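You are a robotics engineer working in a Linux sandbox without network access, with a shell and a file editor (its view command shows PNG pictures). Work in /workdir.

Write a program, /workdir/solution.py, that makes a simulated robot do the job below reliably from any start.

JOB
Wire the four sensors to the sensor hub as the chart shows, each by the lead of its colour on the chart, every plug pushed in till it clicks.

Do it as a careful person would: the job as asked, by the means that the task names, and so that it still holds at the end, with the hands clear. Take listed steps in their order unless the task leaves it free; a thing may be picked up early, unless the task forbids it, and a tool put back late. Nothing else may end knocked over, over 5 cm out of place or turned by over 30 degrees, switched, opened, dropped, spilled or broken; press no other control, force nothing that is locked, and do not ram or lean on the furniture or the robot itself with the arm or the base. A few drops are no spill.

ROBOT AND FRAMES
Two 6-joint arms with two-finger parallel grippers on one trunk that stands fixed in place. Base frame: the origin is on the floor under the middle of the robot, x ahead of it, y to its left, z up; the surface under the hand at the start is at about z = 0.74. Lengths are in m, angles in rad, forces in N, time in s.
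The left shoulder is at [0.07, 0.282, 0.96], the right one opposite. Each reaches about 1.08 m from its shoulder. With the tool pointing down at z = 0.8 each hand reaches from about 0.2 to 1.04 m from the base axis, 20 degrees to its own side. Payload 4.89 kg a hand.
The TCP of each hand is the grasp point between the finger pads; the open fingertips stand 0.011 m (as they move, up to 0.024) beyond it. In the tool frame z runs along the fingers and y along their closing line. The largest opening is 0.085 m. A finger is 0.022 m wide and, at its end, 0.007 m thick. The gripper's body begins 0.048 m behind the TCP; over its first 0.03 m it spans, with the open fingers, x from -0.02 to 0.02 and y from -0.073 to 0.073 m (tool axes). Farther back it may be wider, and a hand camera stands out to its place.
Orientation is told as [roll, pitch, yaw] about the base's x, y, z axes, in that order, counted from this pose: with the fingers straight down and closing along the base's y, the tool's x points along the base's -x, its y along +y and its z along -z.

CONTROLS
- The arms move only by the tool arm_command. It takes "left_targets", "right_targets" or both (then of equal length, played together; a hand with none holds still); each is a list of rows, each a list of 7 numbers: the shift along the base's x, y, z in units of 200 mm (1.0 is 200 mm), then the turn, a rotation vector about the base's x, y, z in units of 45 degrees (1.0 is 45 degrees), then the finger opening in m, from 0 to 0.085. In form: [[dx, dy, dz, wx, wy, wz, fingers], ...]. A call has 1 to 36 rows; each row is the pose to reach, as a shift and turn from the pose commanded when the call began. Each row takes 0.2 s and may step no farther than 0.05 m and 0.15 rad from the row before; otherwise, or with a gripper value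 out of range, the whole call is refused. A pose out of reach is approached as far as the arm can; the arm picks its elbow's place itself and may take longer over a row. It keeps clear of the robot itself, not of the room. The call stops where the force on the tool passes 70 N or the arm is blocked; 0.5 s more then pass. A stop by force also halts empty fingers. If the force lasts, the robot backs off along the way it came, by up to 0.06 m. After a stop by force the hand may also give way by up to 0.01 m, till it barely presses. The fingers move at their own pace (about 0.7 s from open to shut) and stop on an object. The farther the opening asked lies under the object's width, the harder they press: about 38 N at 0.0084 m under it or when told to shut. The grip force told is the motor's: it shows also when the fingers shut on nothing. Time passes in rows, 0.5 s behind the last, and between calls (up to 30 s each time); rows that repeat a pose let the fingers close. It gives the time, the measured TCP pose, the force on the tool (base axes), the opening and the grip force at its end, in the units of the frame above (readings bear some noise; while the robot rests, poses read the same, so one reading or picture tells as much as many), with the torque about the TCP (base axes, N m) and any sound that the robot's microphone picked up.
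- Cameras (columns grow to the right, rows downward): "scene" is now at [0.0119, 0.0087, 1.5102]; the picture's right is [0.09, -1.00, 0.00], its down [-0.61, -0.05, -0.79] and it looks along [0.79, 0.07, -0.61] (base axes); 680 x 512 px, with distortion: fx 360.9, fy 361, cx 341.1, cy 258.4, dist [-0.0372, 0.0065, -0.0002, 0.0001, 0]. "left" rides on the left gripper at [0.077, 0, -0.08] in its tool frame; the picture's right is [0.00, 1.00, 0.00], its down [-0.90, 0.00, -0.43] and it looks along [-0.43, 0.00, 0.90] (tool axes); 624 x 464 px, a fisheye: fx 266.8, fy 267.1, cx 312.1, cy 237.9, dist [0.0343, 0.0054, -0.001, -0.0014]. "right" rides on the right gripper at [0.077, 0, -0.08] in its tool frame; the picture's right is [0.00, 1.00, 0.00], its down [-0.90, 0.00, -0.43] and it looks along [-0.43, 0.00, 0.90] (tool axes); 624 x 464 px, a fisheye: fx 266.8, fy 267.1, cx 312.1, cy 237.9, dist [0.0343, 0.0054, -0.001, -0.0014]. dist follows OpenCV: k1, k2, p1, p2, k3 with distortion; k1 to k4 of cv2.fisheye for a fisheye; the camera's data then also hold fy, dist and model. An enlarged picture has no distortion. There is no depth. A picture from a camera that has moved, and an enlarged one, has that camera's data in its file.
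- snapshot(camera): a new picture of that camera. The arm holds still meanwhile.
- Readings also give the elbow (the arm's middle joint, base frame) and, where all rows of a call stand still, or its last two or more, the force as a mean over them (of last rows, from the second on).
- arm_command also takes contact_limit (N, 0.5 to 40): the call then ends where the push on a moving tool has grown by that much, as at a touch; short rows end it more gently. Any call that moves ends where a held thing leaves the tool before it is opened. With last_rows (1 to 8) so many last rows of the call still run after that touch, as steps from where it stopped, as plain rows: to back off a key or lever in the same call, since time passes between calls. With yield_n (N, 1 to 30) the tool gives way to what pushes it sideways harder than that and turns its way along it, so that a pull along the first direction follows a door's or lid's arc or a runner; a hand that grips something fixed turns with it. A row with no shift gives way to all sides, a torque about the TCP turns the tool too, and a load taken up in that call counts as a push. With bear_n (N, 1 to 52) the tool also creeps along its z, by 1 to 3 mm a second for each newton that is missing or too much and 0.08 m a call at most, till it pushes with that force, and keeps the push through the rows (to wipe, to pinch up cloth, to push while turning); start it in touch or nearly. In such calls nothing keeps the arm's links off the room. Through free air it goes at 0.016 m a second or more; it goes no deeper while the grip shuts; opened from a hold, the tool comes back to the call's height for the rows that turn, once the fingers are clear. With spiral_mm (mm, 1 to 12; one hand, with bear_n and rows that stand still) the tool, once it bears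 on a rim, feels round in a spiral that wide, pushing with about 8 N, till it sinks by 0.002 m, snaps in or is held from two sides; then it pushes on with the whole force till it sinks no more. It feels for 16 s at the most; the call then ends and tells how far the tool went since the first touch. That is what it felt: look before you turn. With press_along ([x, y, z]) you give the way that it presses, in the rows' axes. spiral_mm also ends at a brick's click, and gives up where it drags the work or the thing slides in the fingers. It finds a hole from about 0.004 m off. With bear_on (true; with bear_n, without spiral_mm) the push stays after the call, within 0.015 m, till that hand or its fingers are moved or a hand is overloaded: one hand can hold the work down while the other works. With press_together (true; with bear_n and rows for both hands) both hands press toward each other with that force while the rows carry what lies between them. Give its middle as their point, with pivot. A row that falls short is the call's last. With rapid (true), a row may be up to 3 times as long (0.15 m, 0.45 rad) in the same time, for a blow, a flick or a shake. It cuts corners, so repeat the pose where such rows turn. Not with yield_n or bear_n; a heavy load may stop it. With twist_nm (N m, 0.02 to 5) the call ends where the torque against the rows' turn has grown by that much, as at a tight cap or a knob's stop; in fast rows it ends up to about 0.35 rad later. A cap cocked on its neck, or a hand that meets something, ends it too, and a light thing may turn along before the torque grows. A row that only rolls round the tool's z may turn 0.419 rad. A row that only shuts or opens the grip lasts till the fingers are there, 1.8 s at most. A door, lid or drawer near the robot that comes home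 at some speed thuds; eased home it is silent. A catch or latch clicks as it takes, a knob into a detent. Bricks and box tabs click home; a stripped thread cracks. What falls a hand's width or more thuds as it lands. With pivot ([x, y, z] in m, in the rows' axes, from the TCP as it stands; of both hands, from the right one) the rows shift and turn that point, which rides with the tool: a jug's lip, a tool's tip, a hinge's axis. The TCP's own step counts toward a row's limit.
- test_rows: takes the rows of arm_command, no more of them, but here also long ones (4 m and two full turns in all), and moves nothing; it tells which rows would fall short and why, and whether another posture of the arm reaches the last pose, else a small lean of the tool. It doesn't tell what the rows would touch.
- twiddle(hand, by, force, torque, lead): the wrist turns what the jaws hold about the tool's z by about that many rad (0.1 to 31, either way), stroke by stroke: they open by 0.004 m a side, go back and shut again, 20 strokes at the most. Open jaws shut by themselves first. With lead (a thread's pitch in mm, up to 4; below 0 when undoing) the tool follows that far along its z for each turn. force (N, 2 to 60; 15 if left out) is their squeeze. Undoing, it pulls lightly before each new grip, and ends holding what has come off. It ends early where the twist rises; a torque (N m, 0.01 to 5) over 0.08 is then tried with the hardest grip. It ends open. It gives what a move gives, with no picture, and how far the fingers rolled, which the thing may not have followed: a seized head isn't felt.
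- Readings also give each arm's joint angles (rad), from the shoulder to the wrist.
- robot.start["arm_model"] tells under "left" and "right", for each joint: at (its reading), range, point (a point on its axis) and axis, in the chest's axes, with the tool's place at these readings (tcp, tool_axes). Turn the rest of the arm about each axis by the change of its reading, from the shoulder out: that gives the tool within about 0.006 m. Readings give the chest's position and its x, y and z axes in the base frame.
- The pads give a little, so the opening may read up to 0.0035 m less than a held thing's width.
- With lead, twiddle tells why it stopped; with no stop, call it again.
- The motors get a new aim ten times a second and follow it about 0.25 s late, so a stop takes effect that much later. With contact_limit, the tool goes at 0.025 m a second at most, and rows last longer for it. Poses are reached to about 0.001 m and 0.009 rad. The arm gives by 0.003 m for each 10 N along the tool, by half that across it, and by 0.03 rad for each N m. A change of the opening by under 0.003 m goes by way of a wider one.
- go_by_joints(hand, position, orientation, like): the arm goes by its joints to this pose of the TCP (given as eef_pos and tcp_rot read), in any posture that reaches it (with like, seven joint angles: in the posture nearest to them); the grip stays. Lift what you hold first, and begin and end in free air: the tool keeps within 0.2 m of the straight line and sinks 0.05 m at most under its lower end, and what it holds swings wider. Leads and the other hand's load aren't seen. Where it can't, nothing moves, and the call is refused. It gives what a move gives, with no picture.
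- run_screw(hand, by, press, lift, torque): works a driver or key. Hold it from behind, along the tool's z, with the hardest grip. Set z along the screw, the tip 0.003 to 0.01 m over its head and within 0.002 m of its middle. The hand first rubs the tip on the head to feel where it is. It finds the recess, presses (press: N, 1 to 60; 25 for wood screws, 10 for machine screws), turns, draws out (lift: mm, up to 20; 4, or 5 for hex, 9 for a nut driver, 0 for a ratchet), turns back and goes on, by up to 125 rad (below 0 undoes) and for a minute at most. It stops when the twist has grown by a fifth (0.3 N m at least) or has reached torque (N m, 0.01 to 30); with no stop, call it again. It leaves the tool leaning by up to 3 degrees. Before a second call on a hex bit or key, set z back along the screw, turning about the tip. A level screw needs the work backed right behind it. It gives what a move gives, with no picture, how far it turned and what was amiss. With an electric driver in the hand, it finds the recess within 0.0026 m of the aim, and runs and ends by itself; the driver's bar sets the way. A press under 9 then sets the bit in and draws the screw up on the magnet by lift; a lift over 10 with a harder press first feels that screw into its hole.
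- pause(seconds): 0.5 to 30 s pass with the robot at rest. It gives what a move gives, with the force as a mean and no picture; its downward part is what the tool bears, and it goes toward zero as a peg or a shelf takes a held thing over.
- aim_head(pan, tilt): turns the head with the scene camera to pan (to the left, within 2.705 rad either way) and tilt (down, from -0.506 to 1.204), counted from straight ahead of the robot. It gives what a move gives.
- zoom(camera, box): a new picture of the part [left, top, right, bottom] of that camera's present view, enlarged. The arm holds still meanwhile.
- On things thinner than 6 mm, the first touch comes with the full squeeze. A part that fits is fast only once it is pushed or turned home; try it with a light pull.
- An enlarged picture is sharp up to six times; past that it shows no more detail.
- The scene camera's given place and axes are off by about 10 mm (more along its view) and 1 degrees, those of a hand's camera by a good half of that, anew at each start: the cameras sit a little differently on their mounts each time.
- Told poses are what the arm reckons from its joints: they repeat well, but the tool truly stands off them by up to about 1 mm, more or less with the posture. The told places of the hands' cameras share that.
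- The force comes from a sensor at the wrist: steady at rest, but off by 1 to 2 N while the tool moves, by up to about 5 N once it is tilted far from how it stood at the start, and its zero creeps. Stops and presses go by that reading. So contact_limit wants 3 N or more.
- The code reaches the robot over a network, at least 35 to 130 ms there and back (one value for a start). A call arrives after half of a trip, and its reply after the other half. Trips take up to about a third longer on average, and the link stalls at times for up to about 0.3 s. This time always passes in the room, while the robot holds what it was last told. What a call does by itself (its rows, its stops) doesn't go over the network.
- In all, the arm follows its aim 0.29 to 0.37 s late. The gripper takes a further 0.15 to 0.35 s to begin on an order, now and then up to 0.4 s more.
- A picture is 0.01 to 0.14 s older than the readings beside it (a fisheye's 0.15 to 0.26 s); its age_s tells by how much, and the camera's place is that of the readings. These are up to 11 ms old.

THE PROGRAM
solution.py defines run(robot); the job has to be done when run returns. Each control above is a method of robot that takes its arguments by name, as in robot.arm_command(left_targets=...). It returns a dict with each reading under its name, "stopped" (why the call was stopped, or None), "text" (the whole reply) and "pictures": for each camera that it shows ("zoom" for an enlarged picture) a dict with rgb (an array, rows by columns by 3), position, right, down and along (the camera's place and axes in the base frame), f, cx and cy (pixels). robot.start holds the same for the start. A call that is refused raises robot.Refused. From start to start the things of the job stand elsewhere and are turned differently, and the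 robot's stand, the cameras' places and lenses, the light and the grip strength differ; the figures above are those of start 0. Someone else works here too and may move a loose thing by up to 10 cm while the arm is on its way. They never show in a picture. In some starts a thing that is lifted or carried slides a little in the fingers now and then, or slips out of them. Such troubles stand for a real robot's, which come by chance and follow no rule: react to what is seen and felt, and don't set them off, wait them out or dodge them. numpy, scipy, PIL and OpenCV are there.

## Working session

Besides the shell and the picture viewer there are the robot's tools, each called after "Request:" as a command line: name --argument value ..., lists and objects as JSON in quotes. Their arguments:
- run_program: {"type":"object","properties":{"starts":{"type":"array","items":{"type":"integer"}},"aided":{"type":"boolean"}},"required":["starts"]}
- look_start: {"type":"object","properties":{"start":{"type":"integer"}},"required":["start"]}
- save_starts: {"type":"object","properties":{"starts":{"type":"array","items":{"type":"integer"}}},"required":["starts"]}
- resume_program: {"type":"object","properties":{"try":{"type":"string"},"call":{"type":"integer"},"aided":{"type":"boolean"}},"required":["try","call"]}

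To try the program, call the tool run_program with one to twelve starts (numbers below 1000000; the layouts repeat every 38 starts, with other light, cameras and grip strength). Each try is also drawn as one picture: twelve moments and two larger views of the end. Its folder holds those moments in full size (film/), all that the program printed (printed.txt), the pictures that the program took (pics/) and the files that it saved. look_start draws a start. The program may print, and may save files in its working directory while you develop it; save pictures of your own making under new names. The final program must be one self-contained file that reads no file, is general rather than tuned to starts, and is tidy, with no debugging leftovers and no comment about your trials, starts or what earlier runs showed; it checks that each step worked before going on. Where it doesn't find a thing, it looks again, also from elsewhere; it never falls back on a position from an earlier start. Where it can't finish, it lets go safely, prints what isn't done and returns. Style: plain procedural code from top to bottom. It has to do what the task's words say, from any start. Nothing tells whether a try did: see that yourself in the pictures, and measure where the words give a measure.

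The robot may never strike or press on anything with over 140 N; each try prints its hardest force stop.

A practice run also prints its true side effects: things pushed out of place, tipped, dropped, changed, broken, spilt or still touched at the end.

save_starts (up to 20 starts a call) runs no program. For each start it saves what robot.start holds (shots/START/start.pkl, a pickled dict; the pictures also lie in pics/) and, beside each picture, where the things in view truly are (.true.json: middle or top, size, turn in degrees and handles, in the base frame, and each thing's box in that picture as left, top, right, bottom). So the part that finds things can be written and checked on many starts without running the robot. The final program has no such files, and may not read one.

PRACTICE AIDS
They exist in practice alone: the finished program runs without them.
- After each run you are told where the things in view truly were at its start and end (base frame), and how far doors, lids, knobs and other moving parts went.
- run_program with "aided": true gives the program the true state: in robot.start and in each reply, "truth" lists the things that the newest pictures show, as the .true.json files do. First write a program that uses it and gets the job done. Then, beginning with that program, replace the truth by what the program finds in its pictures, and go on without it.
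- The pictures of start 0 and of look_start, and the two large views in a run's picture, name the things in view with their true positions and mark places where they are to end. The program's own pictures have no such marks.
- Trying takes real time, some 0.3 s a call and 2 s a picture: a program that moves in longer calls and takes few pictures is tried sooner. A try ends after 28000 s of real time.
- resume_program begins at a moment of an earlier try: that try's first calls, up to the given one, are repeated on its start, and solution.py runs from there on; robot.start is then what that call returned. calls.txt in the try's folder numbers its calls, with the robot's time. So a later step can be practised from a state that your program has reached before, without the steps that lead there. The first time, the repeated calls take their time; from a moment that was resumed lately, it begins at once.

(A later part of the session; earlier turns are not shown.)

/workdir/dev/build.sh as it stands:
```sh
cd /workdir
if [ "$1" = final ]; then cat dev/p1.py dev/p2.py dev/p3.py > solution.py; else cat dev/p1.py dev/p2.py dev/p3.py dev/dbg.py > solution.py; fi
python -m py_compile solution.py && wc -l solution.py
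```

```bash
cd /workdir && sed -n 361,710p dev/p3.py; cat dev/dbg.py
```

```text
def choose_cable_grasp(job, hand, lead, choices, leads, lane):
    """The best grasp of a cable, or the best with the hand turned round if that gets nearer to the lane; and its cost."""
    first = best_grasp(choices, hand)
    if lane is None or not np.isfinite(first["cost"]):
        return first["cost"], first
    turned = best_grasp([grasp for grasp in choices if grasp["axes"][:, 0] @ first["axes"][:, 0] < 0], hand)
    return min([(grasp["cost"] + 10 * min(choose_lane(job, hand, lead, grasp, leads, lane)[0], 2.0), grasp)
                for grasp in (first, turned) if np.isfinite(grasp["cost"])], key=lambda option: option[0])


def is_loose(job, colour):
    return len(open_sockets(job, colour)) == 2


def between_sockets(job, colour):
    return np.mean([SOCKETS[socket] for socket in job["wiring"][colour]])


def lane_for(job, colour):
    """Where a lead should lie to be wired: between its sockets, or beside the rail if other cables hang there first."""
    middle = between_sockets(job, colour)
    low, high = sorted(SOCKETS[socket] for socket in job["wiring"][colour])
    earlier = [socket for other in COLOURS if abs(between_sockets(job, other)) > abs(middle) for socket in job["wiring"][other]]
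    return SIDE_LANE * np.sign(middle) if any(low < SOCKETS[socket] < high for socket in [*earlier, *job["seated"]]) else middle


def choose_carry(job, leads):
    """The next lead to carry and the lane for it, or None when all lie ready on the side of their sockets.

    Leads that are neither covered nor kept from their lane go first.  One that has to change sides waits beside the
    rail till the other side is clear."""
    lanes = {colour: lane_of(job, lead) for colour, lead in leads.items()
             if is_loose(job, colour) and lead["plugs"] and len(lead["places"]) and job["carries"].count(colour) < MOST_CARRIES}
    strays = [colour for colour in lanes if is_astray(job, leads[colour])]
    unready = [colour for colour, y in lanes.items() if colour in strays or y * lane_for(job, colour) < 0]
    carries = []
    for colour in unready:
        lane = lane_for(job, colour)
        waits = abs(lane) < RAIL_END and any(lanes[other] * lane > 0 for other in strays if other != colour)
        side = np.sign(lanes[colour] if waits else lane)
        neighbours = [other for other, y in lanes.items() if y * side > 0 and other != colour]
        followers = [leads[other] for other in neighbours if other in strays]
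        if any(lanes[other] * side > INNER_LANE for other in neighbours) and (waits or abs(lane) > RAIL_END):
            lane = side * (INNER_LANE if waits else FRONT_LANE)
        elif waits or abs(lane) > RAIL_END:
            lane = side * (OUTER_LANE if followers else SIDE_LANE)
        if colour in strays or not waits:
            covered = sum(other in unready for other in leads[colour]["under"])
            carries.append((covered, room_in(job, lane, followers) < LANE_ROOM, waits, len(followers), colour, lane))
    return (leads[min(carries)[-2]], min(carries)[-1]) if carries else None


def choose_resting_pose(job, hand, plug, grasp, plugs, socket):
    """The tool pose that lays a held lead down with its plug in the clear, in reach of a hand that serves the socket."""
    rail = job["rail"]["scene"]
    limp = grasp["length"] < RELIEF_END
    turns = (0.0,) if limp else (0.0, -0.5, 0.5, -1.0, 1.0, -1.6, 1.6)
    x, y, turn = np.array([*itertools.product(np.arange(-0.155, -0.07, 0.015), np.arange(-0.5, 0.51, 0.02), turns)]).T
    middles = from_rail(rail, np.stack([x, y, 0 * x + LYING_Z - SOCKET_HEIGHT], -1))
    axes = tool_axes(heading_of(plug["axis"]) + turn, LEAN)
    others = [other for other in plugs if np.linalg.norm(other["middle"] - plug["middle"]) > 0.012]
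    positions, cost = np.zeros_like(middles), np.zeros(len(x))
    for picture, part in zip(job["views"], (y > 0.21, np.abs(y) <= 0.21, y < -0.21)):
        points, _, radii, _ = spine_of(dict(plug, picture=picture), rail)
        clutter = clutter_image(picture, plug["colour"], points, radii)
        positions[part], cost[part] = rate_grasps(job, rail, picture, clutter, others, middles[part], axes[part], BARREL_RADIUS, 0.04)
    shift = np.linalg.norm(middles - plug["middle"], axis=1)
    for seated in job["seated"]:
        cost += np.clip(1.5 - np.abs(y - SOCKETS[seated]) / 0.05, 0, 1) * np.clip((x + 0.17) / 0.04, 0, 1.5)
    cost += 6 * shift + 2.0 * (shift < 0.035) + 0.3 * np.abs(turn) + 0.3 * np.abs(wrap(heading_of(plug["axis"]) + turn - rail[3]))
    for k in np.argsort(cost):
        spin = Rotation.from_euler("z", turn[k]).as_matrix()
        pose = middles[k] + spin @ (grasp["position"] - plug["middle"]), spin @ grasp["axes"]
        pose[0][2] = grasp["position"][2] - max(grasp["point"][2] - table_height(rail) - LYING_Z - 0.002, 0)
        spare = [positions[k] - 0.04 * SIDE[taker] * np.array([0, 1, 0]) for taker in SIDE]
        if (in_reach(hand, *pose) and fixture_clearance(job, rail, pose[0] + gripper_points(0.03) @ pose[1].T) > 0.005
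                and any(in_reach(taker, place, axes[k]) for taker, place in zip(SIDE, spare) if lean_for(job, taker, socket))):
            return pose
    return grasp["position"], grasp["axes"]


# ---------------------------------------------------------------------------------------------------- handling

def look_from_above(job, hand, point, radius):
    """Bring the hand's camera over a point of the table.  Gives its picture, or None where it cannot get there."""
    rail = job["rail"][hand]
    now = heading_of(-hand_pose(job, hand)[1][:, 0])
    for elevation, turn in itertools.product((1.5, 1.3, 1.1), (0.0, -0.8, 0.8, -1.6, 1.6, 2.4)):
        position, axes = camera_pose(point, now + SIDE[hand] * turn, 1.55 - elevation, elevation, 0.25)
        if in_reach(hand, position, axes) and fixture_clearance(job, rail, position + gripper_points(WIDE_OPEN) @ axes.T) > 0.012:
            if move(job, hand, [(position, axes)], WIDE_OPEN, rest=2):
                return look(job, hand, point + radius * direction(np.arange(8) * np.pi / 4))
    return None


def search_for_plugs(job, lead):
    """Look for a lead's plugs from above with the hands' cameras, first where its cable shows.  Gives those found."""
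    spots = from_rail(job["rail"]["scene"], [[-0.11, y, -SOCKET_HEIGHT] for y in np.linspace(-0.5, 0.5, 6)])
    distances = np.linalg.norm(spots[:, None] - lead["places"], axis=2).min(1, initial=1.0)
    for spot in spots[np.argsort(distances)][:3 if len(lead["places"]) else None]:
        hand = "left" if spot[1] > 0 else "right"
        picture = look_from_above(job, hand, spot, 0.17)
        plugs = loose_plugs(job, [picture], job["rail"][hand], spot, (0.16, 0.16)) if picture else []
        park(job, hand)
        if any(plug["colour"] == lead["colour"] for plug in plugs):
            return [plug for plug in plugs if plug["colour"] == lead["colour"]]
    return []


def look_closely(job, hand, plug, plugs, socket):
    """Measure a plug with the hand's camera.  Gives it, all loose plugs and the best grasp for it, or None."""
    rail = job["rail"][hand]
    for _ in range(3):
        picture, expected = look_from_above(job, hand, plug["middle"], 0.13), plug["middle"]
        near = loose_plugs(job, [picture], rail, expected, (0.12, 0.12)) if picture else []
        same = [other for other in near if other["colour"] == plug["colour"]]
        if not same:
            return None
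        plug = min(same, key=lambda other: np.linalg.norm(other["middle"] - expected))
        if np.linalg.norm(plug["middle"] - expected) < 0.04:
            break
    plug["middle"], plug["axis"], _ = fit_plug(picture, plug["colour"], plug["middle"], plug["axis"], np.array([0.003, 0.003, 0.0015, 0.06, 0.06, 0.1]))
    plugs = near + [other for other in plugs if np.abs(other["middle"] - expected).max() > 0.11]
    grasp = grasp_for(job, rail, hand, plug, plugs, socket)
    return (plug, plugs, grasp) if np.isfinite(grasp["cost"]) else None


def grip(job, hand, opening):
    """Shut or open the fingers where the hand stands.  Gives the opening that they reach."""
    take_note(job, job["robot"].arm_command(**{hand + "_targets": [[0.0] * 6 + [opening]]}))
    return job["now"][hand + "_opening"]


def withdraw(job, hand, opening):
    """Let go and draw the fingers back along their length."""
    grip(job, hand, opening)
    position, axes = hand_pose(job, hand)
    move(job, hand, [(position - 0.03 * axes[:, 2], axes), (position - 0.09 * axes[:, 2], axes)], opening, step=0.025, rest=1)


def take(job, hand, grasp):
    """Go down around the lead till the fingertips touch, and shut.  Tells whether the fingers hold what they should."""
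    position, axes, opening = grasp["position"], grasp["axes"], grasp["opening"]
    if not move(job, hand, [hover_pose(grasp), (position - 0.02 * axes[:, 2], axes)], opening, step=0.025, rest=1):
        return False
    move(job, hand, [(position + 0.003 * axes[:, 2], axes)], opening, step=0.004, contact_limit=3.5)
    short = (position - hand_pose(job, hand)[0]) @ axes[:, 2]
    thin = grasp["length"] < RELIEF_END
    if short > (0.007 if thin else 0.0055):
        return False
    move(job, hand, [(position - (short + (0.0004 if thin else 0.0012)) * axes[:, 2], axes)], opening)
    low, high = (0.001, 0.01) if thin else (0.0135, 0.017) if grasp["proper"] else (0.004, 0.018)
    return low < grip(job, hand, SHUT) < high


def holds(job, hand):
    return job["now"][hand + "_opening"] > 0.012


def measure_held(job, hand, colour, held, also=()):
    """Look at the plug in the fingers.  Gives the picture, and the plug's middle and axis in the tool's frame or None."""
    position, axes = hand_pose(job, hand)
    middle, axis = position + axes @ held[0], axes @ held[1]
    frame = [middle + length * axis + side * axes[:, 1] for length in (-0.035, 0.035) for side in (-0.018, 0.018)]
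    picture = look(job, hand, [*frame, *also])
    middle, axis, fit = fit_plug(picture, colour, middle, axis, np.array([0.0025, 0.0008, 0.002, 0.02, 0.1, 0.02]), axes, held=True)
    return picture, (((middle - position) @ axes, axis @ axes) if fit > 0.45 else None)


def pose_for(rail, held, pin):
    """The tool pose that holds the plug square to the sockets with the tip of its pin at `pin`."""
    axes = tool_axes(rail[3], np.clip(np.arctan2(held[1][2], -held[1][0]), 0.1, 0.7))
    return pin - axes @ (held[0] + PIN_END * held[1]), axes


def push_home(job, hand, rail, search):
    """Press the held plug along the sockets' axis, feeling for the hole if asked to.  Tells whether it clicked."""
    del job["sounds"][:]
    options = {"spiral_mm": 5.0} if search else {}
    take_note(job, job["robot"].arm_command(**{hand + "_targets": [[0.0] * 6 + [SHUT]] * 7}, bear_n=22.0,
                                            press_along=direction(rail[3]).tolist(), **options))
    return job["sounds"][-1:] == ["snap"]


def plug_in(job, hand, plug, socket):
    """Carry the held plug to its socket and push it in till it clicks.  Tells whether it did."""
    rail = job["rail"][hand]
    inward, hole = direction(rail[3]), socket_place(rail, socket)
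    position, axes = hand_pose(job, hand)
    held = (plug["middle"] - position) @ axes * [1, 0, 1], unit(plug["axis"] @ axes * [1, 0, 1])
    way = [(position - HOVER * axes[:, 2], axes), pose_for(rail, held, hole - 0.042 * inward + 0.06 * UP)]
    if not (move(job, hand, way, SHUT, step=0.025) and holds(job, hand)):
        return False
    for attempt in range(4):
        if not (move(job, hand, [pose_for(rail, held, hole - 0.03 * inward)], SHUT, step=0.02, rest=2) and holds(job, hand)):
            return False
        picture, held = measure_held(job, hand, plug["colour"], held, [hole + 0.014 * UP])
        if held is None:
            return False
        pixel = find_circle(picture, rail, hole, HOLE_RADIUS, 0.003)
        aim = hole if pixel is None else on_plane(picture, pixel, hole, inward)
        if not move(job, hand, [pose_for(rail, held, aim - gap * inward) for gap in (0.02, 0.003)], SHUT, step=0.01, rest=1):
            return False
        if push_home(job, hand, rail, search=attempt % 2 == 1):
            return True
        position, axes = hand_pose(job, hand)
        move(job, hand, [(position - 0.015 * inward, axes)], SHUT, step=0.005)
    return False


def lay_down(job, hand, pose, lift):
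    """Carry what the hand holds to a pose on the table, `lift` above it on the way, and let go."""
    position, axes = hand_pose(job, hand)
    way = [(position - 0.004 * axes[:, 2], axes), (pose[0] + (lift + 0.004) * UP, pose[1])]
    move(job, hand, way, SHUT, step=0.015)
    position, axes = hand_pose(job, hand)
    move(job, hand, [(np.r_[position[:2], pose[0][2] + 0.001], axes)], SHUT, step=0.005, contact_limit=4.0)
    withdraw(job, hand, 0.026)


def draw_in(job, hand, lead, grasp):
    """Drag a lead by its cable to the middle of the table, when its bend or a plug hangs over the edge or is covered."""
    rail = job["rail"][hand]
    point, end = to_rail(rail, [grasp["point"], ends_of(job, lead).mean(0)])
    length = np.linalg.norm(point - end) + (0.05 if is_loose(job, lead["colour"]) else -0.04)
    outward = np.sign(point[1] - end[1]) if abs(end[1]) < RAIL_END else -np.sign(end[1])
    goal = np.array([-0.12, end[1] + outward * np.sqrt(max(length ** 2 - (end[0] + 0.12) ** 2, 0)), 0.006 - SOCKET_HEIGHT])
    goal[1] = np.clip(goal[1], -OUTER_LANE, OUTER_LANE)
    spin = Rotation.from_euler("z", heading_of(goal - end) - heading_of(point - end)).as_matrix()
    pose = reaching(hand, from_rail(rail, goal), spin @ grasp["axes"])
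    if pose and take(job, hand, grasp):
        lay_down(job, hand, pose, 0.04)
    elif pose:
        withdraw(job, hand, grasp["opening"])


def follow(job, hand, stages):
    """Take a held cable through some stages of its way.  Tells whether it is still held."""
    for path, step in stages:
        move(job, hand, path, SHUT, step=step, smooth=True)
        if job["now"][hand + "_opening"] < 0.001:
            return False
    return True


def carry_lead(job, hand, lead, leads, lane):
    """Take a loose lead by its bend, lift it clear and lay it along a lane.  Tells whether it was laid.

    Without a lane, or where the bend cannot be taken, the lead is only drawn in."""
    rail = job["rail"][hand]
    plugs = [plug for other in leads.values() for plug in other["plugs"]]
    bend = bend_of(job, lead, lead["places"])
    picture = look_from_above(job, hand, bend, 0.13)
    choices = cable_grasps(job, rail, picture, lead, plugs, bend) if picture else []
    cost, grasp = choose_cable_grasp(job, hand, lead, choices, leads, lane)
    if not np.isfinite(cost):
        return False
    job["setbacks"].append((lead["colour"], grasp["point"]))
    if lane is None or grasp["offset"] > (0.04 if abs(lane) > FRONT_LANE else 0.02) + 0.01 * job["carries"].count(lead["colour"]):
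        draw_in(job, hand, lead, grasp)
        return False
    stages = choose_lane(job, hand, lead, grasp, leads, lane)[1]
    if stages is None:
        return False
    laid = take(job, hand, grasp) and follow(job, hand, stages[:2])
    if laid and is_tangled(job, lead, grasp):
        stages = choose_lane(job, hand, lead, grasp, survey(job), lane)[1]
    laid = laid and follow(job, hand, stages[2:])
    withdraw(job, hand, grasp["opening"])
    return laid


def hand_for_carry(job, lead, leads, lane):
    """The hand that can take a lead by its bend and bring it nearest to a lane."""
    bend = bend_of(job, lead, lead["places"])
    choices = cable_grasps(job, job["rail"]["scene"], best_view(job["views"], bend), lead, [], bend)
    return min(SIDE, key=lambda hand: min(choose_cable_grasp(job, hand, lead, choices, leads, lane)[0], 50) - SIDE[hand] * bend[1])


def wire_one_plug(job, plugs, plug, hand, socket):
    """Take a plug and seat it, or first move it to where it can be taken properly."""
    seen = look_closely(job, hand, plug, plugs, socket)
    job["setbacks"].append((plug["colour"], plug["middle"]))
    if seen is None:
        return
    plug, plugs, grasp = seen
    resting = choose_resting_pose(job, hand, plug, grasp, plugs, socket)
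    if not take(job, hand, grasp):
        withdraw(job, hand, grasp["opening"])
    elif not grasp["proper"]:
        lay_down(job, hand, resting, 0.006)
    elif plug_in(job, hand, plug, socket):
        job["seated"].add(socket)
        withdraw(job, hand, RELEASE_OPEN)
    elif holds(job, hand):
        lay_down(job, hand, resting, 0.05)
    else:
        withdraw(job, hand, RELEASE_OPEN)


def do_next_step(job, leads, pending):
    """Carry a lead to its lane, or seat one plug, or bring a plug that cannot be found or taken into the open."""
    carry = choose_carry(job, leads) if all(is_loose(job, colour) for colour in pending) else None
    lead, lane = carry or (leads[pending[0]], None)
    if not carry:
        lead["plugs"] = lead["plugs"] or search_for_plugs(job, lead)
        plugs = [plug for other in leads.values() for plug in other["plugs"]]
        step = choose_plug(job, lead, plugs)
        if step:
            wire_one_plug(job, plugs, *step)
            return
    if len(lead["places"]) == 0 or len(ends_of(job, lead)) == 0 or job["carries"].count(lead["colour"]) > MOST_CARRIES + 2:
        job["given up"].add(lead["colour"])
        return
    job["carries"].append(lead["colour"])
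    if carry_lead(job, hand_for_carry(job, lead, leads, lane), lead, leads, lane):
        job["laid"][lead["colour"]] = lane


def run(robot):
    views = robot.start["pictures"]
    job = {"robot": robot, "now": robot.start, "sounds": [], "rail": {}, "seated": set(), "setbacks": [], "laid": {},
           "carries": [], "given up": set(), "fix": {camera: np.zeros(6) for camera in views},
           "cast": {camera: colour_cast(view["rgb"], colour_cast(view["rgb"])) for camera, view in views.items()}}
    for hand in SIDE:
        park(job, hand)
    job["wiring"] = find_rail_and_chart(job)
    if job["wiring"] is None:
        print("Not done: nothing is wired, because the hub or the chart could not be made out.")
        return
    if not all([calibrate_hand(job, hand) for hand in SIDE]):
        print("Not done: nothing is wired, because a hand's camera could not make out the sockets.")
        return
    rail = (job["rail"]["left"] + job["rail"]["right"]) / 2
    job["rail"]["scene"], job["fix"]["scene"], _ = fit_rail(job["head sightings"], rail, [1e-4] * 4, [0.008, 0.012])

    for _ in range(MOST_STEPS):
        leads = survey(job)
        pending = [colour for colour in COLOURS if open_sockets(job, colour) and colour not in job["given up"]]
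        if not pending:
            break
        do_next_step(job, leads, sorted(pending, key=lambda colour: (is_loose(job, colour), -abs(between_sockets(job, colour)))))
        for hand in SIDE:
            park(job, hand)

    for colour in COLOURS:
        for socket in open_sockets(job, colour):
            print("Not done: the %s lead is not plugged into %s." % (colour, socket))


# ======================= development only
import pickle, time, traceback
np.set_printoptions(precision=1, suppress=True, linewidth=220)
_F = open('log.txt', 'w')
_J = {}
_print = print
def LOG(*a):
    j = _J.get('job')
    _print('%6.1f' % (j['now']['time_s'] if j else 0), *a, file=_F, flush=True)
def _r(p):
    return to_rail(_J['job']['rail']['scene'], p) * 1000
def _pl(p):
    return '%s %s h%.0f r%.0f' % (p['colour'], _r(p['middle']).round(), np.degrees(heading_of(p['axis'])), np.degrees(np.arcsin(p['axis'][2])))
def _g(g):
    if 'axes' not in g: return 'none'
    e = np.degrees(Rotation.from_matrix(g['axes'] @ TOOL_DOWN).as_euler('yxz'))
    return '%s c%.2f t%.0f w%.0f lean%.0f roll%.0f h%.0f' % ('PROPER' if g['proper'] else 'move', g['cost'], g['length'] * 1000, g['opening'] * 1000, -e[0], e[1], e[2])
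def _st(h):
    n = _J['job']['now']
    return 'tcp %s F %s op %.1f' % (_r(n[h + '_eef_pos']), np.array(n[h + '_wrist_force']), n[h + '_opening'] * 1000)
def _wrap(name, after):
    f = globals()[name]
    def g(*a, **k):
        if a and isinstance(a[0], dict) and 'robot' in a[0]: _J['job'] = a[0]
        r = f(*a, **k)
        try: after(r, *a, **k)
        except Exception: LOG('logerr', traceback.format_exc())
        return r
    globals()[name] = g
_N = {'pic': 0, 'steps': 0, 'moves': 0, 'carries': 0, 'pushes': 0, 'bad': []}
def _note(r, job, reply):
    if reply.get('heard'): LOG('   heard', reply['heard'])
    if reply.get('stopped') and 'as much as was asked' not in reply['stopped']: LOG('   STOP', reply['stopped'][:150]); _N['bad'].append('stop@%.0f' % reply['time_s'])
    if 'out of reach' in reply.get('text', ''): LOG('   REACH', reply['text'].split('out of reach')[1][30:150]); _N['bad'].append('reach@%.0f' % reply['time_s'])
    if 'thud' in str(reply.get('heard')): _N['bad'].append('thud@%.0f' % reply['time_s'])
    if 'pop' in str(reply.get('heard')): _N['bad'].append('pop@%.0f' % reply['time_s'])
_wrap('take_note', _note)
_wrap('move', lambda r, job, *a, **k: r or 'contact_limit' in k or (_N['bad'].append('move@%.0f' % job['now']['time_s'])))
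_wrap('find_rail_and_chart', lambda r, job: LOG('chart', r))
_wrap('calibrate_hand', lambda r, job, h: LOG('cal', h, r, job['rail'][h] * 1000, job['fix'][h] * 1000))
def _sv(leads, job):
    _N['steps'] += 1
    r = [p for l in leads.values() for p in l['plugs']]
    LOG('under', {c: l['under'] for c, l in leads.items() if l['under']}, 'piled', [c for c, l in leads.items() if l['piled']])
    LOG('SURVEY', _N['steps'], 'seated', len(job['seated']), '|', '; '.join(_pl(p) for p in r))
    pickle.dump({k: job[k] for k in ('rail', 'fix', 'cast', 'wiring', 'seated', 'setbacks', 'laid', 'carries')}, open('job%02d.pkl' % _N['steps'], 'wb'))
    rail = job['rail']['scene']
    G = grid(from_rail(rail, [0, 0, -0.05]), -rail_axes(rail)[:, 1], -rail_axes(rail)[:, 0], np.arange(-0.67, 0.67, 0.001), np.arange(-0.09, 0.35, 0.001))
    a, b, c = [sample(p, p['rgb'], G)[..., ::-1] for p in job['views']]
    im = np.ascontiguousarray(np.hstack([a[:, :460], b[:, 460:880], c[:, 880:]]))
    for p in r:
        q, e = [tuple(int(v) for v in (670 - _r(x)[1], 90 - _r(x)[0])) for x in (p['middle'], p['middle'] + 0.04 * p['axis'])]
        cv2.line(im, q, e, (255, 255, 255), 1)
    cv2.imwrite('sv%02d.jpg' % _N['steps'], im)
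_wrap('survey', _sv)
_wrap('choose_plug', lambda r, job, *a: LOG(' choose', r and (_pl(r[0]), r[1], r[2])))
_wrap('choose_carry', lambda r, job, *a: r and LOG(' carry', r[0]['colour'], 'to %.2f' % r[1]))
def _cg(r, job, rail, pic, lead, plugs, middle):
    _J['close'] = bool(plugs)
    if plugs:
        LOG('  cable', _r(middle).round(), r and (_r(r[0]['bend']).round(), _r(r[0]['point']).round(), _g(r[0]), 'off %.0f' % (r[0]['offset'] * 1000)))
        cv2.imwrite('cl%02d.jpg' % _N['steps'], pic['rgb'][::-1, ::-1, ::-1])
_wrap('cable_grasps', _cg)
_wrap('choose_lane', lambda r, job, h, l, g, *a: _J.get('close') and LOG('  lane', h, '%.2f' % r[0], r[1] and (_r(r[1][-1][0][-1][0]).round(), 'tilt %.1f' % np.arccos(min(1, -r[1][2][0][-1][1][2, 2])))))
def _cl(r, job, h, *a):
    _N['carries'] += 1; LOG(' carried', r, h)
    if not r: _N['bad'].append('carry@%.0f' % job['now']['time_s'])
_wrap('carry_lead', _cl)
_wrap('draw_in', lambda *a: _N['bad'].append('draw'))
_wrap('search_for_plugs', lambda r, *a: _N['bad'].append('search%d' % len(r)))
def _lc(r, job, *a):
    LOG(' close', r and (_pl(r[0]), _g(r[2])))
    if r is None: _N['bad'].append('unseen@%.0f' % job['now']['time_s'])
    else: cv2.imwrite('cl%02d.jpg' % _N['steps'], r[0]['picture']['rgb'][::-1, ::-1, ::-1])
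_wrap('look_closely', _lc)
def _tk(r, job, h, g):
    LOG(' take', r, 'short %.1f' % ((g['position'] - hand_pose(job, h)[0]) @ g['axes'][:, 2] * 1000), _st(h))
    if not r: _N['bad'].append('take@%.0f' % job['now']['time_s'])
_wrap('take', _tk)
def _fp(r, pic, colour, m, a, *x, **k):
    LOG('   fit q%.2f' % r[2], (r[0] - m) * 1000)
_wrap('fit_plug', _fp)
def _mh(r, job, h, colour, held, *a):
    f = lambda q: q and '%s lean %.1f' % (q[0] * 1000, np.degrees(np.arctan2(q[1][2], -q[1][0])))
    LOG('  held', f(held), '->', f(r[1]))
    _N['pic'] += 1; cv2.imwrite('hd%02d_%d.jpg' % (_N['steps'], _N['pic']), r[0]['rgb'][::-1, ::-1, ::-1])
    if 'truth' in job['now']:
        T = job['robot'].snapshot(camera=h)['truth']; p, ax = hand_pose(job, h)
        t = min([t for t in T if 'plug' in t['name']], key=lambda t: np.linalg.norm(np.array(t['centre']) - p))
        est = r[1] and (r[1][0] + 0.0037 * r[1][1]) * 1000
        LOG('  truth centre', (np.array(t['centre']) - p) @ ax * 1000, 'tilt', t['tilt'], 'est', est)
_wrap('measure_held', _mh)
def _fc(r, pic, rail, middle, radius, reach):
    if _N['steps']: LOG('  ring', r is not None and (on_plane(pic, r, middle, direction(rail[3])) - middle) * 1000)
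_wrap('find_circle', _fc)
def _ph(r, job, h, *a, **k):
    _N['pushes'] += 1; LOG('  push', r, k, _st(h))
    if not r: _N['bad'].append('push@%.0f' % job['now']['time_s'])
_wrap('push_home', _ph)
def _pi(r, job, h, *a):
    LOG(' plug_in', r, _st(h))
    if not r: _N['bad'].append(('fail@%.0f' if holds(job, h) else 'slip@%.0f') % job['now']['time_s'])
_wrap('plug_in', _pi)
def _ld(r, job, h, pose, *a):
    _N['moves'] += 1; LOG(' laid at', _r(pose[0]))
_wrap('lay_down', _ld)
_run = run
def run(robot):
    globals()['print'] = LOG
    try: _run(robot)
    except Exception:
        LOG(traceback.format_exc()); _N['bad'].append(traceback.format_exc()[-400:])
    j = _J['job']
    _print('seated', len(j['seated']), 'steps', _N['steps'] - 1, 'carries', _N['carries'], 'moves', _N['moves'], 'pushes', _N['pushes'], 't %.0f' % j['now']['time_s'], *_N['bad'])
```

```bash
cd /workdir && sh dev/build.sh final && python - <<'E'
import ast,re
src=open('solution.py').read()
t=ast.parse(src)
names=[]
for n in t.body:
    if isinstance(n,ast.FunctionDef): names.append(n.name)
    elif isinstance(n,ast.Assign):
        for x in ast.walk(n.targets[0]):
            if isinstance(x,ast.Name): names.append(x.id)
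for nm in names:
    if len(re.findall(r'\b'+nm+r'\b',src))<2: print('unused',nm)
# unused args / locals
for n in ast.walk(t):
    if isinstance(n,ast.FunctionDef):
        loads={x.id for x in ast.walk(n) if isinstance(x,ast.Name) and isinstance(x.ctx,ast.Load)}
        for a in n.args.args:
            if a.arg not in loads: print('unused arg',n.name,a.arg)
        for x in ast.walk(n):
            if isinstance(x,ast.Name) and isinstance(x.ctx,ast.Store) and x.id not in loads and x.id!='_': print('unused local',n.name,x.id)
print(max(len(l) for l in src.splitlines()), sum(len(l)>130 for l in src.splitlines()))
print([l for l in src.splitlines() if re.search(r'open\(|pickle|truth|trial|start \d|TODO|debug',l)])
E
python -m pyflakes solution.py 2>&1 | head
```

```text
1364 solution.py
unused run
167 22
['            trial = np.r_[from_rail(rail, [depth, 0, 0]), rail[3] + turn]', '            points = face_points(trial, trial[:3], 0.115 + doubt, 0.025 + 1.5 * doubt, 0.001)', '                best = (scores.max(), np.r_[points[row + 12, column + 112], trial[3]])', '        trials = np.zeros((33 * 33 * 13, 6))', '        trials[:, [0, 2, 4]] = np.stack(np.meshgrid(*[np.linspace(-4, 4, n) for n in (33, 33, 13)]), -1).reshape(-1, 3)', '        points, normals = plug_outline(picture, *pose(trials), held)', '        x = trials[np.argmax(contrast.mean(1) - 0.004 * (trials ** 2).sum(1))]']
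python3.13: No module named pyflakes
```

```bash
cd /workdir && for f in p1 p2 p3; do awk -v f=$f 'length>125{print f":"NR": "$0}' dev/$f.py; done; cat dev/ed.py
```

```text
p1:161:             poses.append((p0 + share * (p1 - p0), Rotation.from_euler("xyz", a0 + share * (a1 - a0)).as_matrix() @ TOOL_DOWN))
p1:185:             reply = take_note(job, job["robot"].arm_command(**{hand + "_targets": rows_for(start, part, opening)}, **options))
p1:218:     return np.stack([picture["cx"] + picture["f"] * x * scale, picture["cy"] + picture.get("fy", picture["f"]) * y * scale], -1)
p1:264:     image += np.clip((blurred - 240) / 10, 0, 1) * (image.max(2, keepdims=True) - image)  # a clipped channel is no dimmer than the rest
p1:282:     return dict(job["robot"].start["pictures"][camera], position=position + axes @ CAMERA_PLACE, right=right, down=down, along=along)
p1:348:     return grid(middle, -rail_axes(rail)[:, 1], -UP, np.arange(-columns, columns + 1) * cell, np.arange(-rows, rows + 1) * cell)
p1:402:             result.extend((project(corrected(told, x[4:]), place) - pixel) * np.linalg.norm(place - told["position"]) / told["f"])
p2:12:             if stats[k, cv2.CC_STAT_WIDTH] < 50 or on_plane(picture, middles[k], rail[:3], direction(rail[3]))[2] < rail[2] + 0.05:
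p2:94:     score = 1.3 * np.minimum(own + 0.7 * hidden, np.minimum(2 * own, 1)) + 0.4 * np.minimum(tail + 0.6 * tail_hidden, 1) - 0.7
p2:107:     masks = sample(picture, np.dstack([picture["mask"][colour] for colour in COLOURS]), points) * open_table(rail, points)[..., None]
p2:118:         for shifts, turns in ((np.arange(-3, 4) * 0.003, np.arange(-12, 12) * np.pi / 12), (np.arange(-3, 4) * 0.0008, np.arange(-4, 5) * 0.04)):
p2:144:     back = round_plug([0.002 - BARREL_END], BARREL_RADIUS - 0.002, (-68, -60, -52, -44, -36, 36, 44, 52, 60, 68)) * [1, near_side, 1]
p2:158:         return middle + (x[..., :3] * doubts[:3]) @ frame.T, Rotation.from_rotvec((x[..., 3:] * doubts[3:]) @ frame.T).apply(axis)
p2:179:         profiles = cv2.blur(sample(picture, picture["tint"][colour], points[:, None] + normals[:, None] * steps[:, None]), (3, 1))
p2:182:         share = np.maximum(drops - 0.6 * strongest, 0) * (np.abs(np.arange(drops.shape[1]) - drops.argmax(1)[:, None]) < 7) + 1e-9
p3:47:     """For each colour: the loose plugs, the places that the lead covers, whether it is in a pile and which leads lie on it."""
p3:54:     cuts = {(colour, other): pieces(masks[colour]) - pieces(masks[colour] | spread(masks[other], 3) & spread(masks[colour], 10))
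p3:58:         piled = any(np.any(spread(mask, 4) & masks[other]) for other in COLOURS if other != colour and other not in job["laid"])
p3:81:     image = cv2.GaussianBlur(picture["mask"][colour], (0, 0), 0.0012 * picture["f"] / np.linalg.norm(start - picture["position"]))
p3:130:         nearest = np.minimum(nearest, np.linalg.norm(offsets - along[..., None] * plug["axis"], axis=-1).min(-1) - BARREL_RADIUS)
p3:139:     cable, headings = trace_cable(plug["picture"], plug["colour"], plug["middle"] + RELIEF_END * plug["axis"], heading + np.pi, rail, 0.2)
p3:140:     return (np.r_[points, cable], np.r_[lengths * 0 + heading, headings - np.pi], np.r_[lengths * 0 + BARREL_RADIUS, headings * 0 + CABLE_RADIUS],
p3:164:     cost = 20.0 * (hard < 0.001) + 0.8 * np.clip(1 - hard / 0.006, 0, 1) + 5.0 * (soft < -0.002) + np.clip(0.6 - soft / 0.005, 0, 1)
p3:167:     for low, high, height, weight in ((0.0, radius, 2 * radius, 16.0), (radius + 0.002, opening / 2 + 0.008, CABLE_RADIUS, 8.0)):
p3:169:         spots = points[:, None] + np.array([*itertools.product(np.linspace(-0.013, 0.013, 9), np.r_[across, -across])]) @ level
p3:184:         groups = [((0, 1), (0, -0.2, 0.2, -0.4, 0.4), (least_lean + rise, least_lean + rise + 0.15), np.linspace(-0.3, 0.3, 9), opening) for opening in (0.028, 0.022)]
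p3:187:         groups = [(range(6), (0, -0.4, 0.4, np.pi), (0.0,), np.linspace(-0.4, 0.4, 9), opening) for opening in (0.028, 0.022)]
p3:194:         positions, cost = rate_grasps(job, rail, plug["picture"], clutter, others, points[place], axes, radii[place[0]], opening)
p3:197:         choices += [{"cost": cost[k], "position": positions[k], "axes": axes[k], "opening": opening, "length": lengths[place[k]],
p3:208:     reachable = (grasp for grasp in choices[:150] if in_reach(hand, grasp["position"], grasp["axes"]) and in_reach(hand, *hover_pose(grasp)))
p3:250:     seated = [seated_pose(job["rail"]["scene"], socket)[0] for socket in job["wiring"][lead["colour"]] if socket in job["seated"]]
p3:274:     fits = sample(picture, cv2.GaussianBlur(own, (0, 0), 0.001 * picture["f"] / np.linalg.norm(middle - picture["position"])), lines).mean(-1)
p3:275:     places, headings, fits = np.tile(places, (2, 1)), np.r_[headings[fits.argmax(1)], headings[fits.argmax(1)] + np.pi], np.tile(fits.max(1), 2)
p3:281:     cost += 8 * sample(picture, own, places[:, None] + tips @ axes.transpose(0, 2, 1)[:, :2]).mean(1) + 1.5 * (1 - fits) + 25 * offsets
p3:283:     return [{"cost": cost[k], "position": positions[k], "axes": axes[k], "opening": opening, "length": -HALF_LEAD, "point": places[k],
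p3:323:     turned = Rotation.from_euler("z", rail[3] - heading_of(ends_of(job, lead).mean(0) - grasp["bend"])).as_matrix() @ grasp["axes"]
p3:329:               ([(lifted + share * (arrived - lifted), share * spin) for share in np.linspace(0.2, 1, 5)] + [(slope[0], spin)], 0.025),
p3:331:     stages = [([reaching(hand, point, Rotation.from_euler("z", turn).as_matrix() @ grasp["axes"]) for point, turn in way], step)
p3:343:     return is_loose(job, colour) and len(lead["places"]) > 0 and abs(lane_of(job, lead) - job["laid"].get(colour, np.inf)) > 0.15
p3:348:     return min([np.abs(to_rail(job["rail"]["scene"], lead["places"])[:, 1] - lane).min(initial=1.0) for lead in leads], default=1.0)
p3:354:     costs = {lane: abs(lane - wanted) + 20 * max(0.06 - room_in(job, lane, others), 0) for lane in np.linspace(-0.3, 0.3, 31)}
p3:385:     earlier = [socket for other in COLOURS if abs(between_sockets(job, other)) > abs(middle) for socket in job["wiring"][other]]
p3:386:     return SIDE_LANE * np.sign(middle) if any(low < SOCKETS[socket] < high for socket in [*earlier, *job["seated"]]) else middle
p3:395:              if is_loose(job, colour) and lead["plugs"] and len(lead["places"]) and job["carries"].count(colour) < MOST_CARRIES}
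p3:428:         positions[part], cost[part] = rate_grasps(job, rail, picture, clutter, others, middles[part], axes[part], BARREL_RADIUS, 0.04)
p3:432:     cost += 6 * shift + 2.0 * (shift < 0.035) + 0.3 * np.abs(turn) + 0.3 * np.abs(wrap(heading_of(plug["axis"]) + turn - rail[3]))
p3:439:                 and any(in_reach(taker, place, axes[k]) for taker, place in zip(SIDE, spare) if lean_for(job, taker, socket))):
p3:452:         if in_reach(hand, position, axes) and fixture_clearance(job, rail, position + gripper_points(WIDE_OPEN) @ axes.T) > 0.012:
p3:484:     plug["middle"], plug["axis"], _ = fit_plug(picture, plug["colour"], plug["middle"], plug["axis"], np.array([0.003, 0.003, 0.0015, 0.06, 0.06, 0.1]))
p3:500:     move(job, hand, [(position - 0.03 * axes[:, 2], axes), (position - 0.09 * axes[:, 2], axes)], opening, step=0.025, rest=1)
p3:528:     middle, axis, fit = fit_plug(picture, colour, middle, axis, np.array([0.0025, 0.0008, 0.002, 0.02, 0.1, 0.02]), axes, held=True)
p3:621:     if lane is None or grasp["offset"] > (0.04 if abs(lane) > FRONT_LANE else 0.02) + 0.01 * job["carries"].count(lead["colour"]):
p3:639:     return min(SIDE, key=lambda hand: min(choose_cable_grasp(job, hand, lead, choices, leads, lane)[0], 50) - SIDE[hand] * bend[1])
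p3:704:         do_next_step(job, leads, sorted(pending, key=lambda colour: (is_loose(job, colour), -abs(between_sockets(job, colour)))))
def rep(f,a,b,n=1):
    s=open('/workdir/dev/%s.py'%f).read()
    assert s.count(a)>=1,('missing',a[:60])
    assert n==0 or s.count(a)==n,('count',s.count(a),a[:60])
    open('/workdir/dev/%s.py'%f,'w').write(s.replace(a,b))
def fn(f,name,new):
    "replace top-level function"
    import re
    s=open('/workdir/dev/%s.py'%f).read()
    i=s.index('\ndef %s('%name)+1
    m=re.search(r'\n\n\n(?=\S)',s[i:])
    j=i+m.start() if m else len(s.rstrip('\n'))
    new=new.strip('\n')
    s=s[:i]+new+s[j:] if new else s[:i]+s[j+3:]
    open('/workdir/dev/%s.py'%f,'w').write(s)
```

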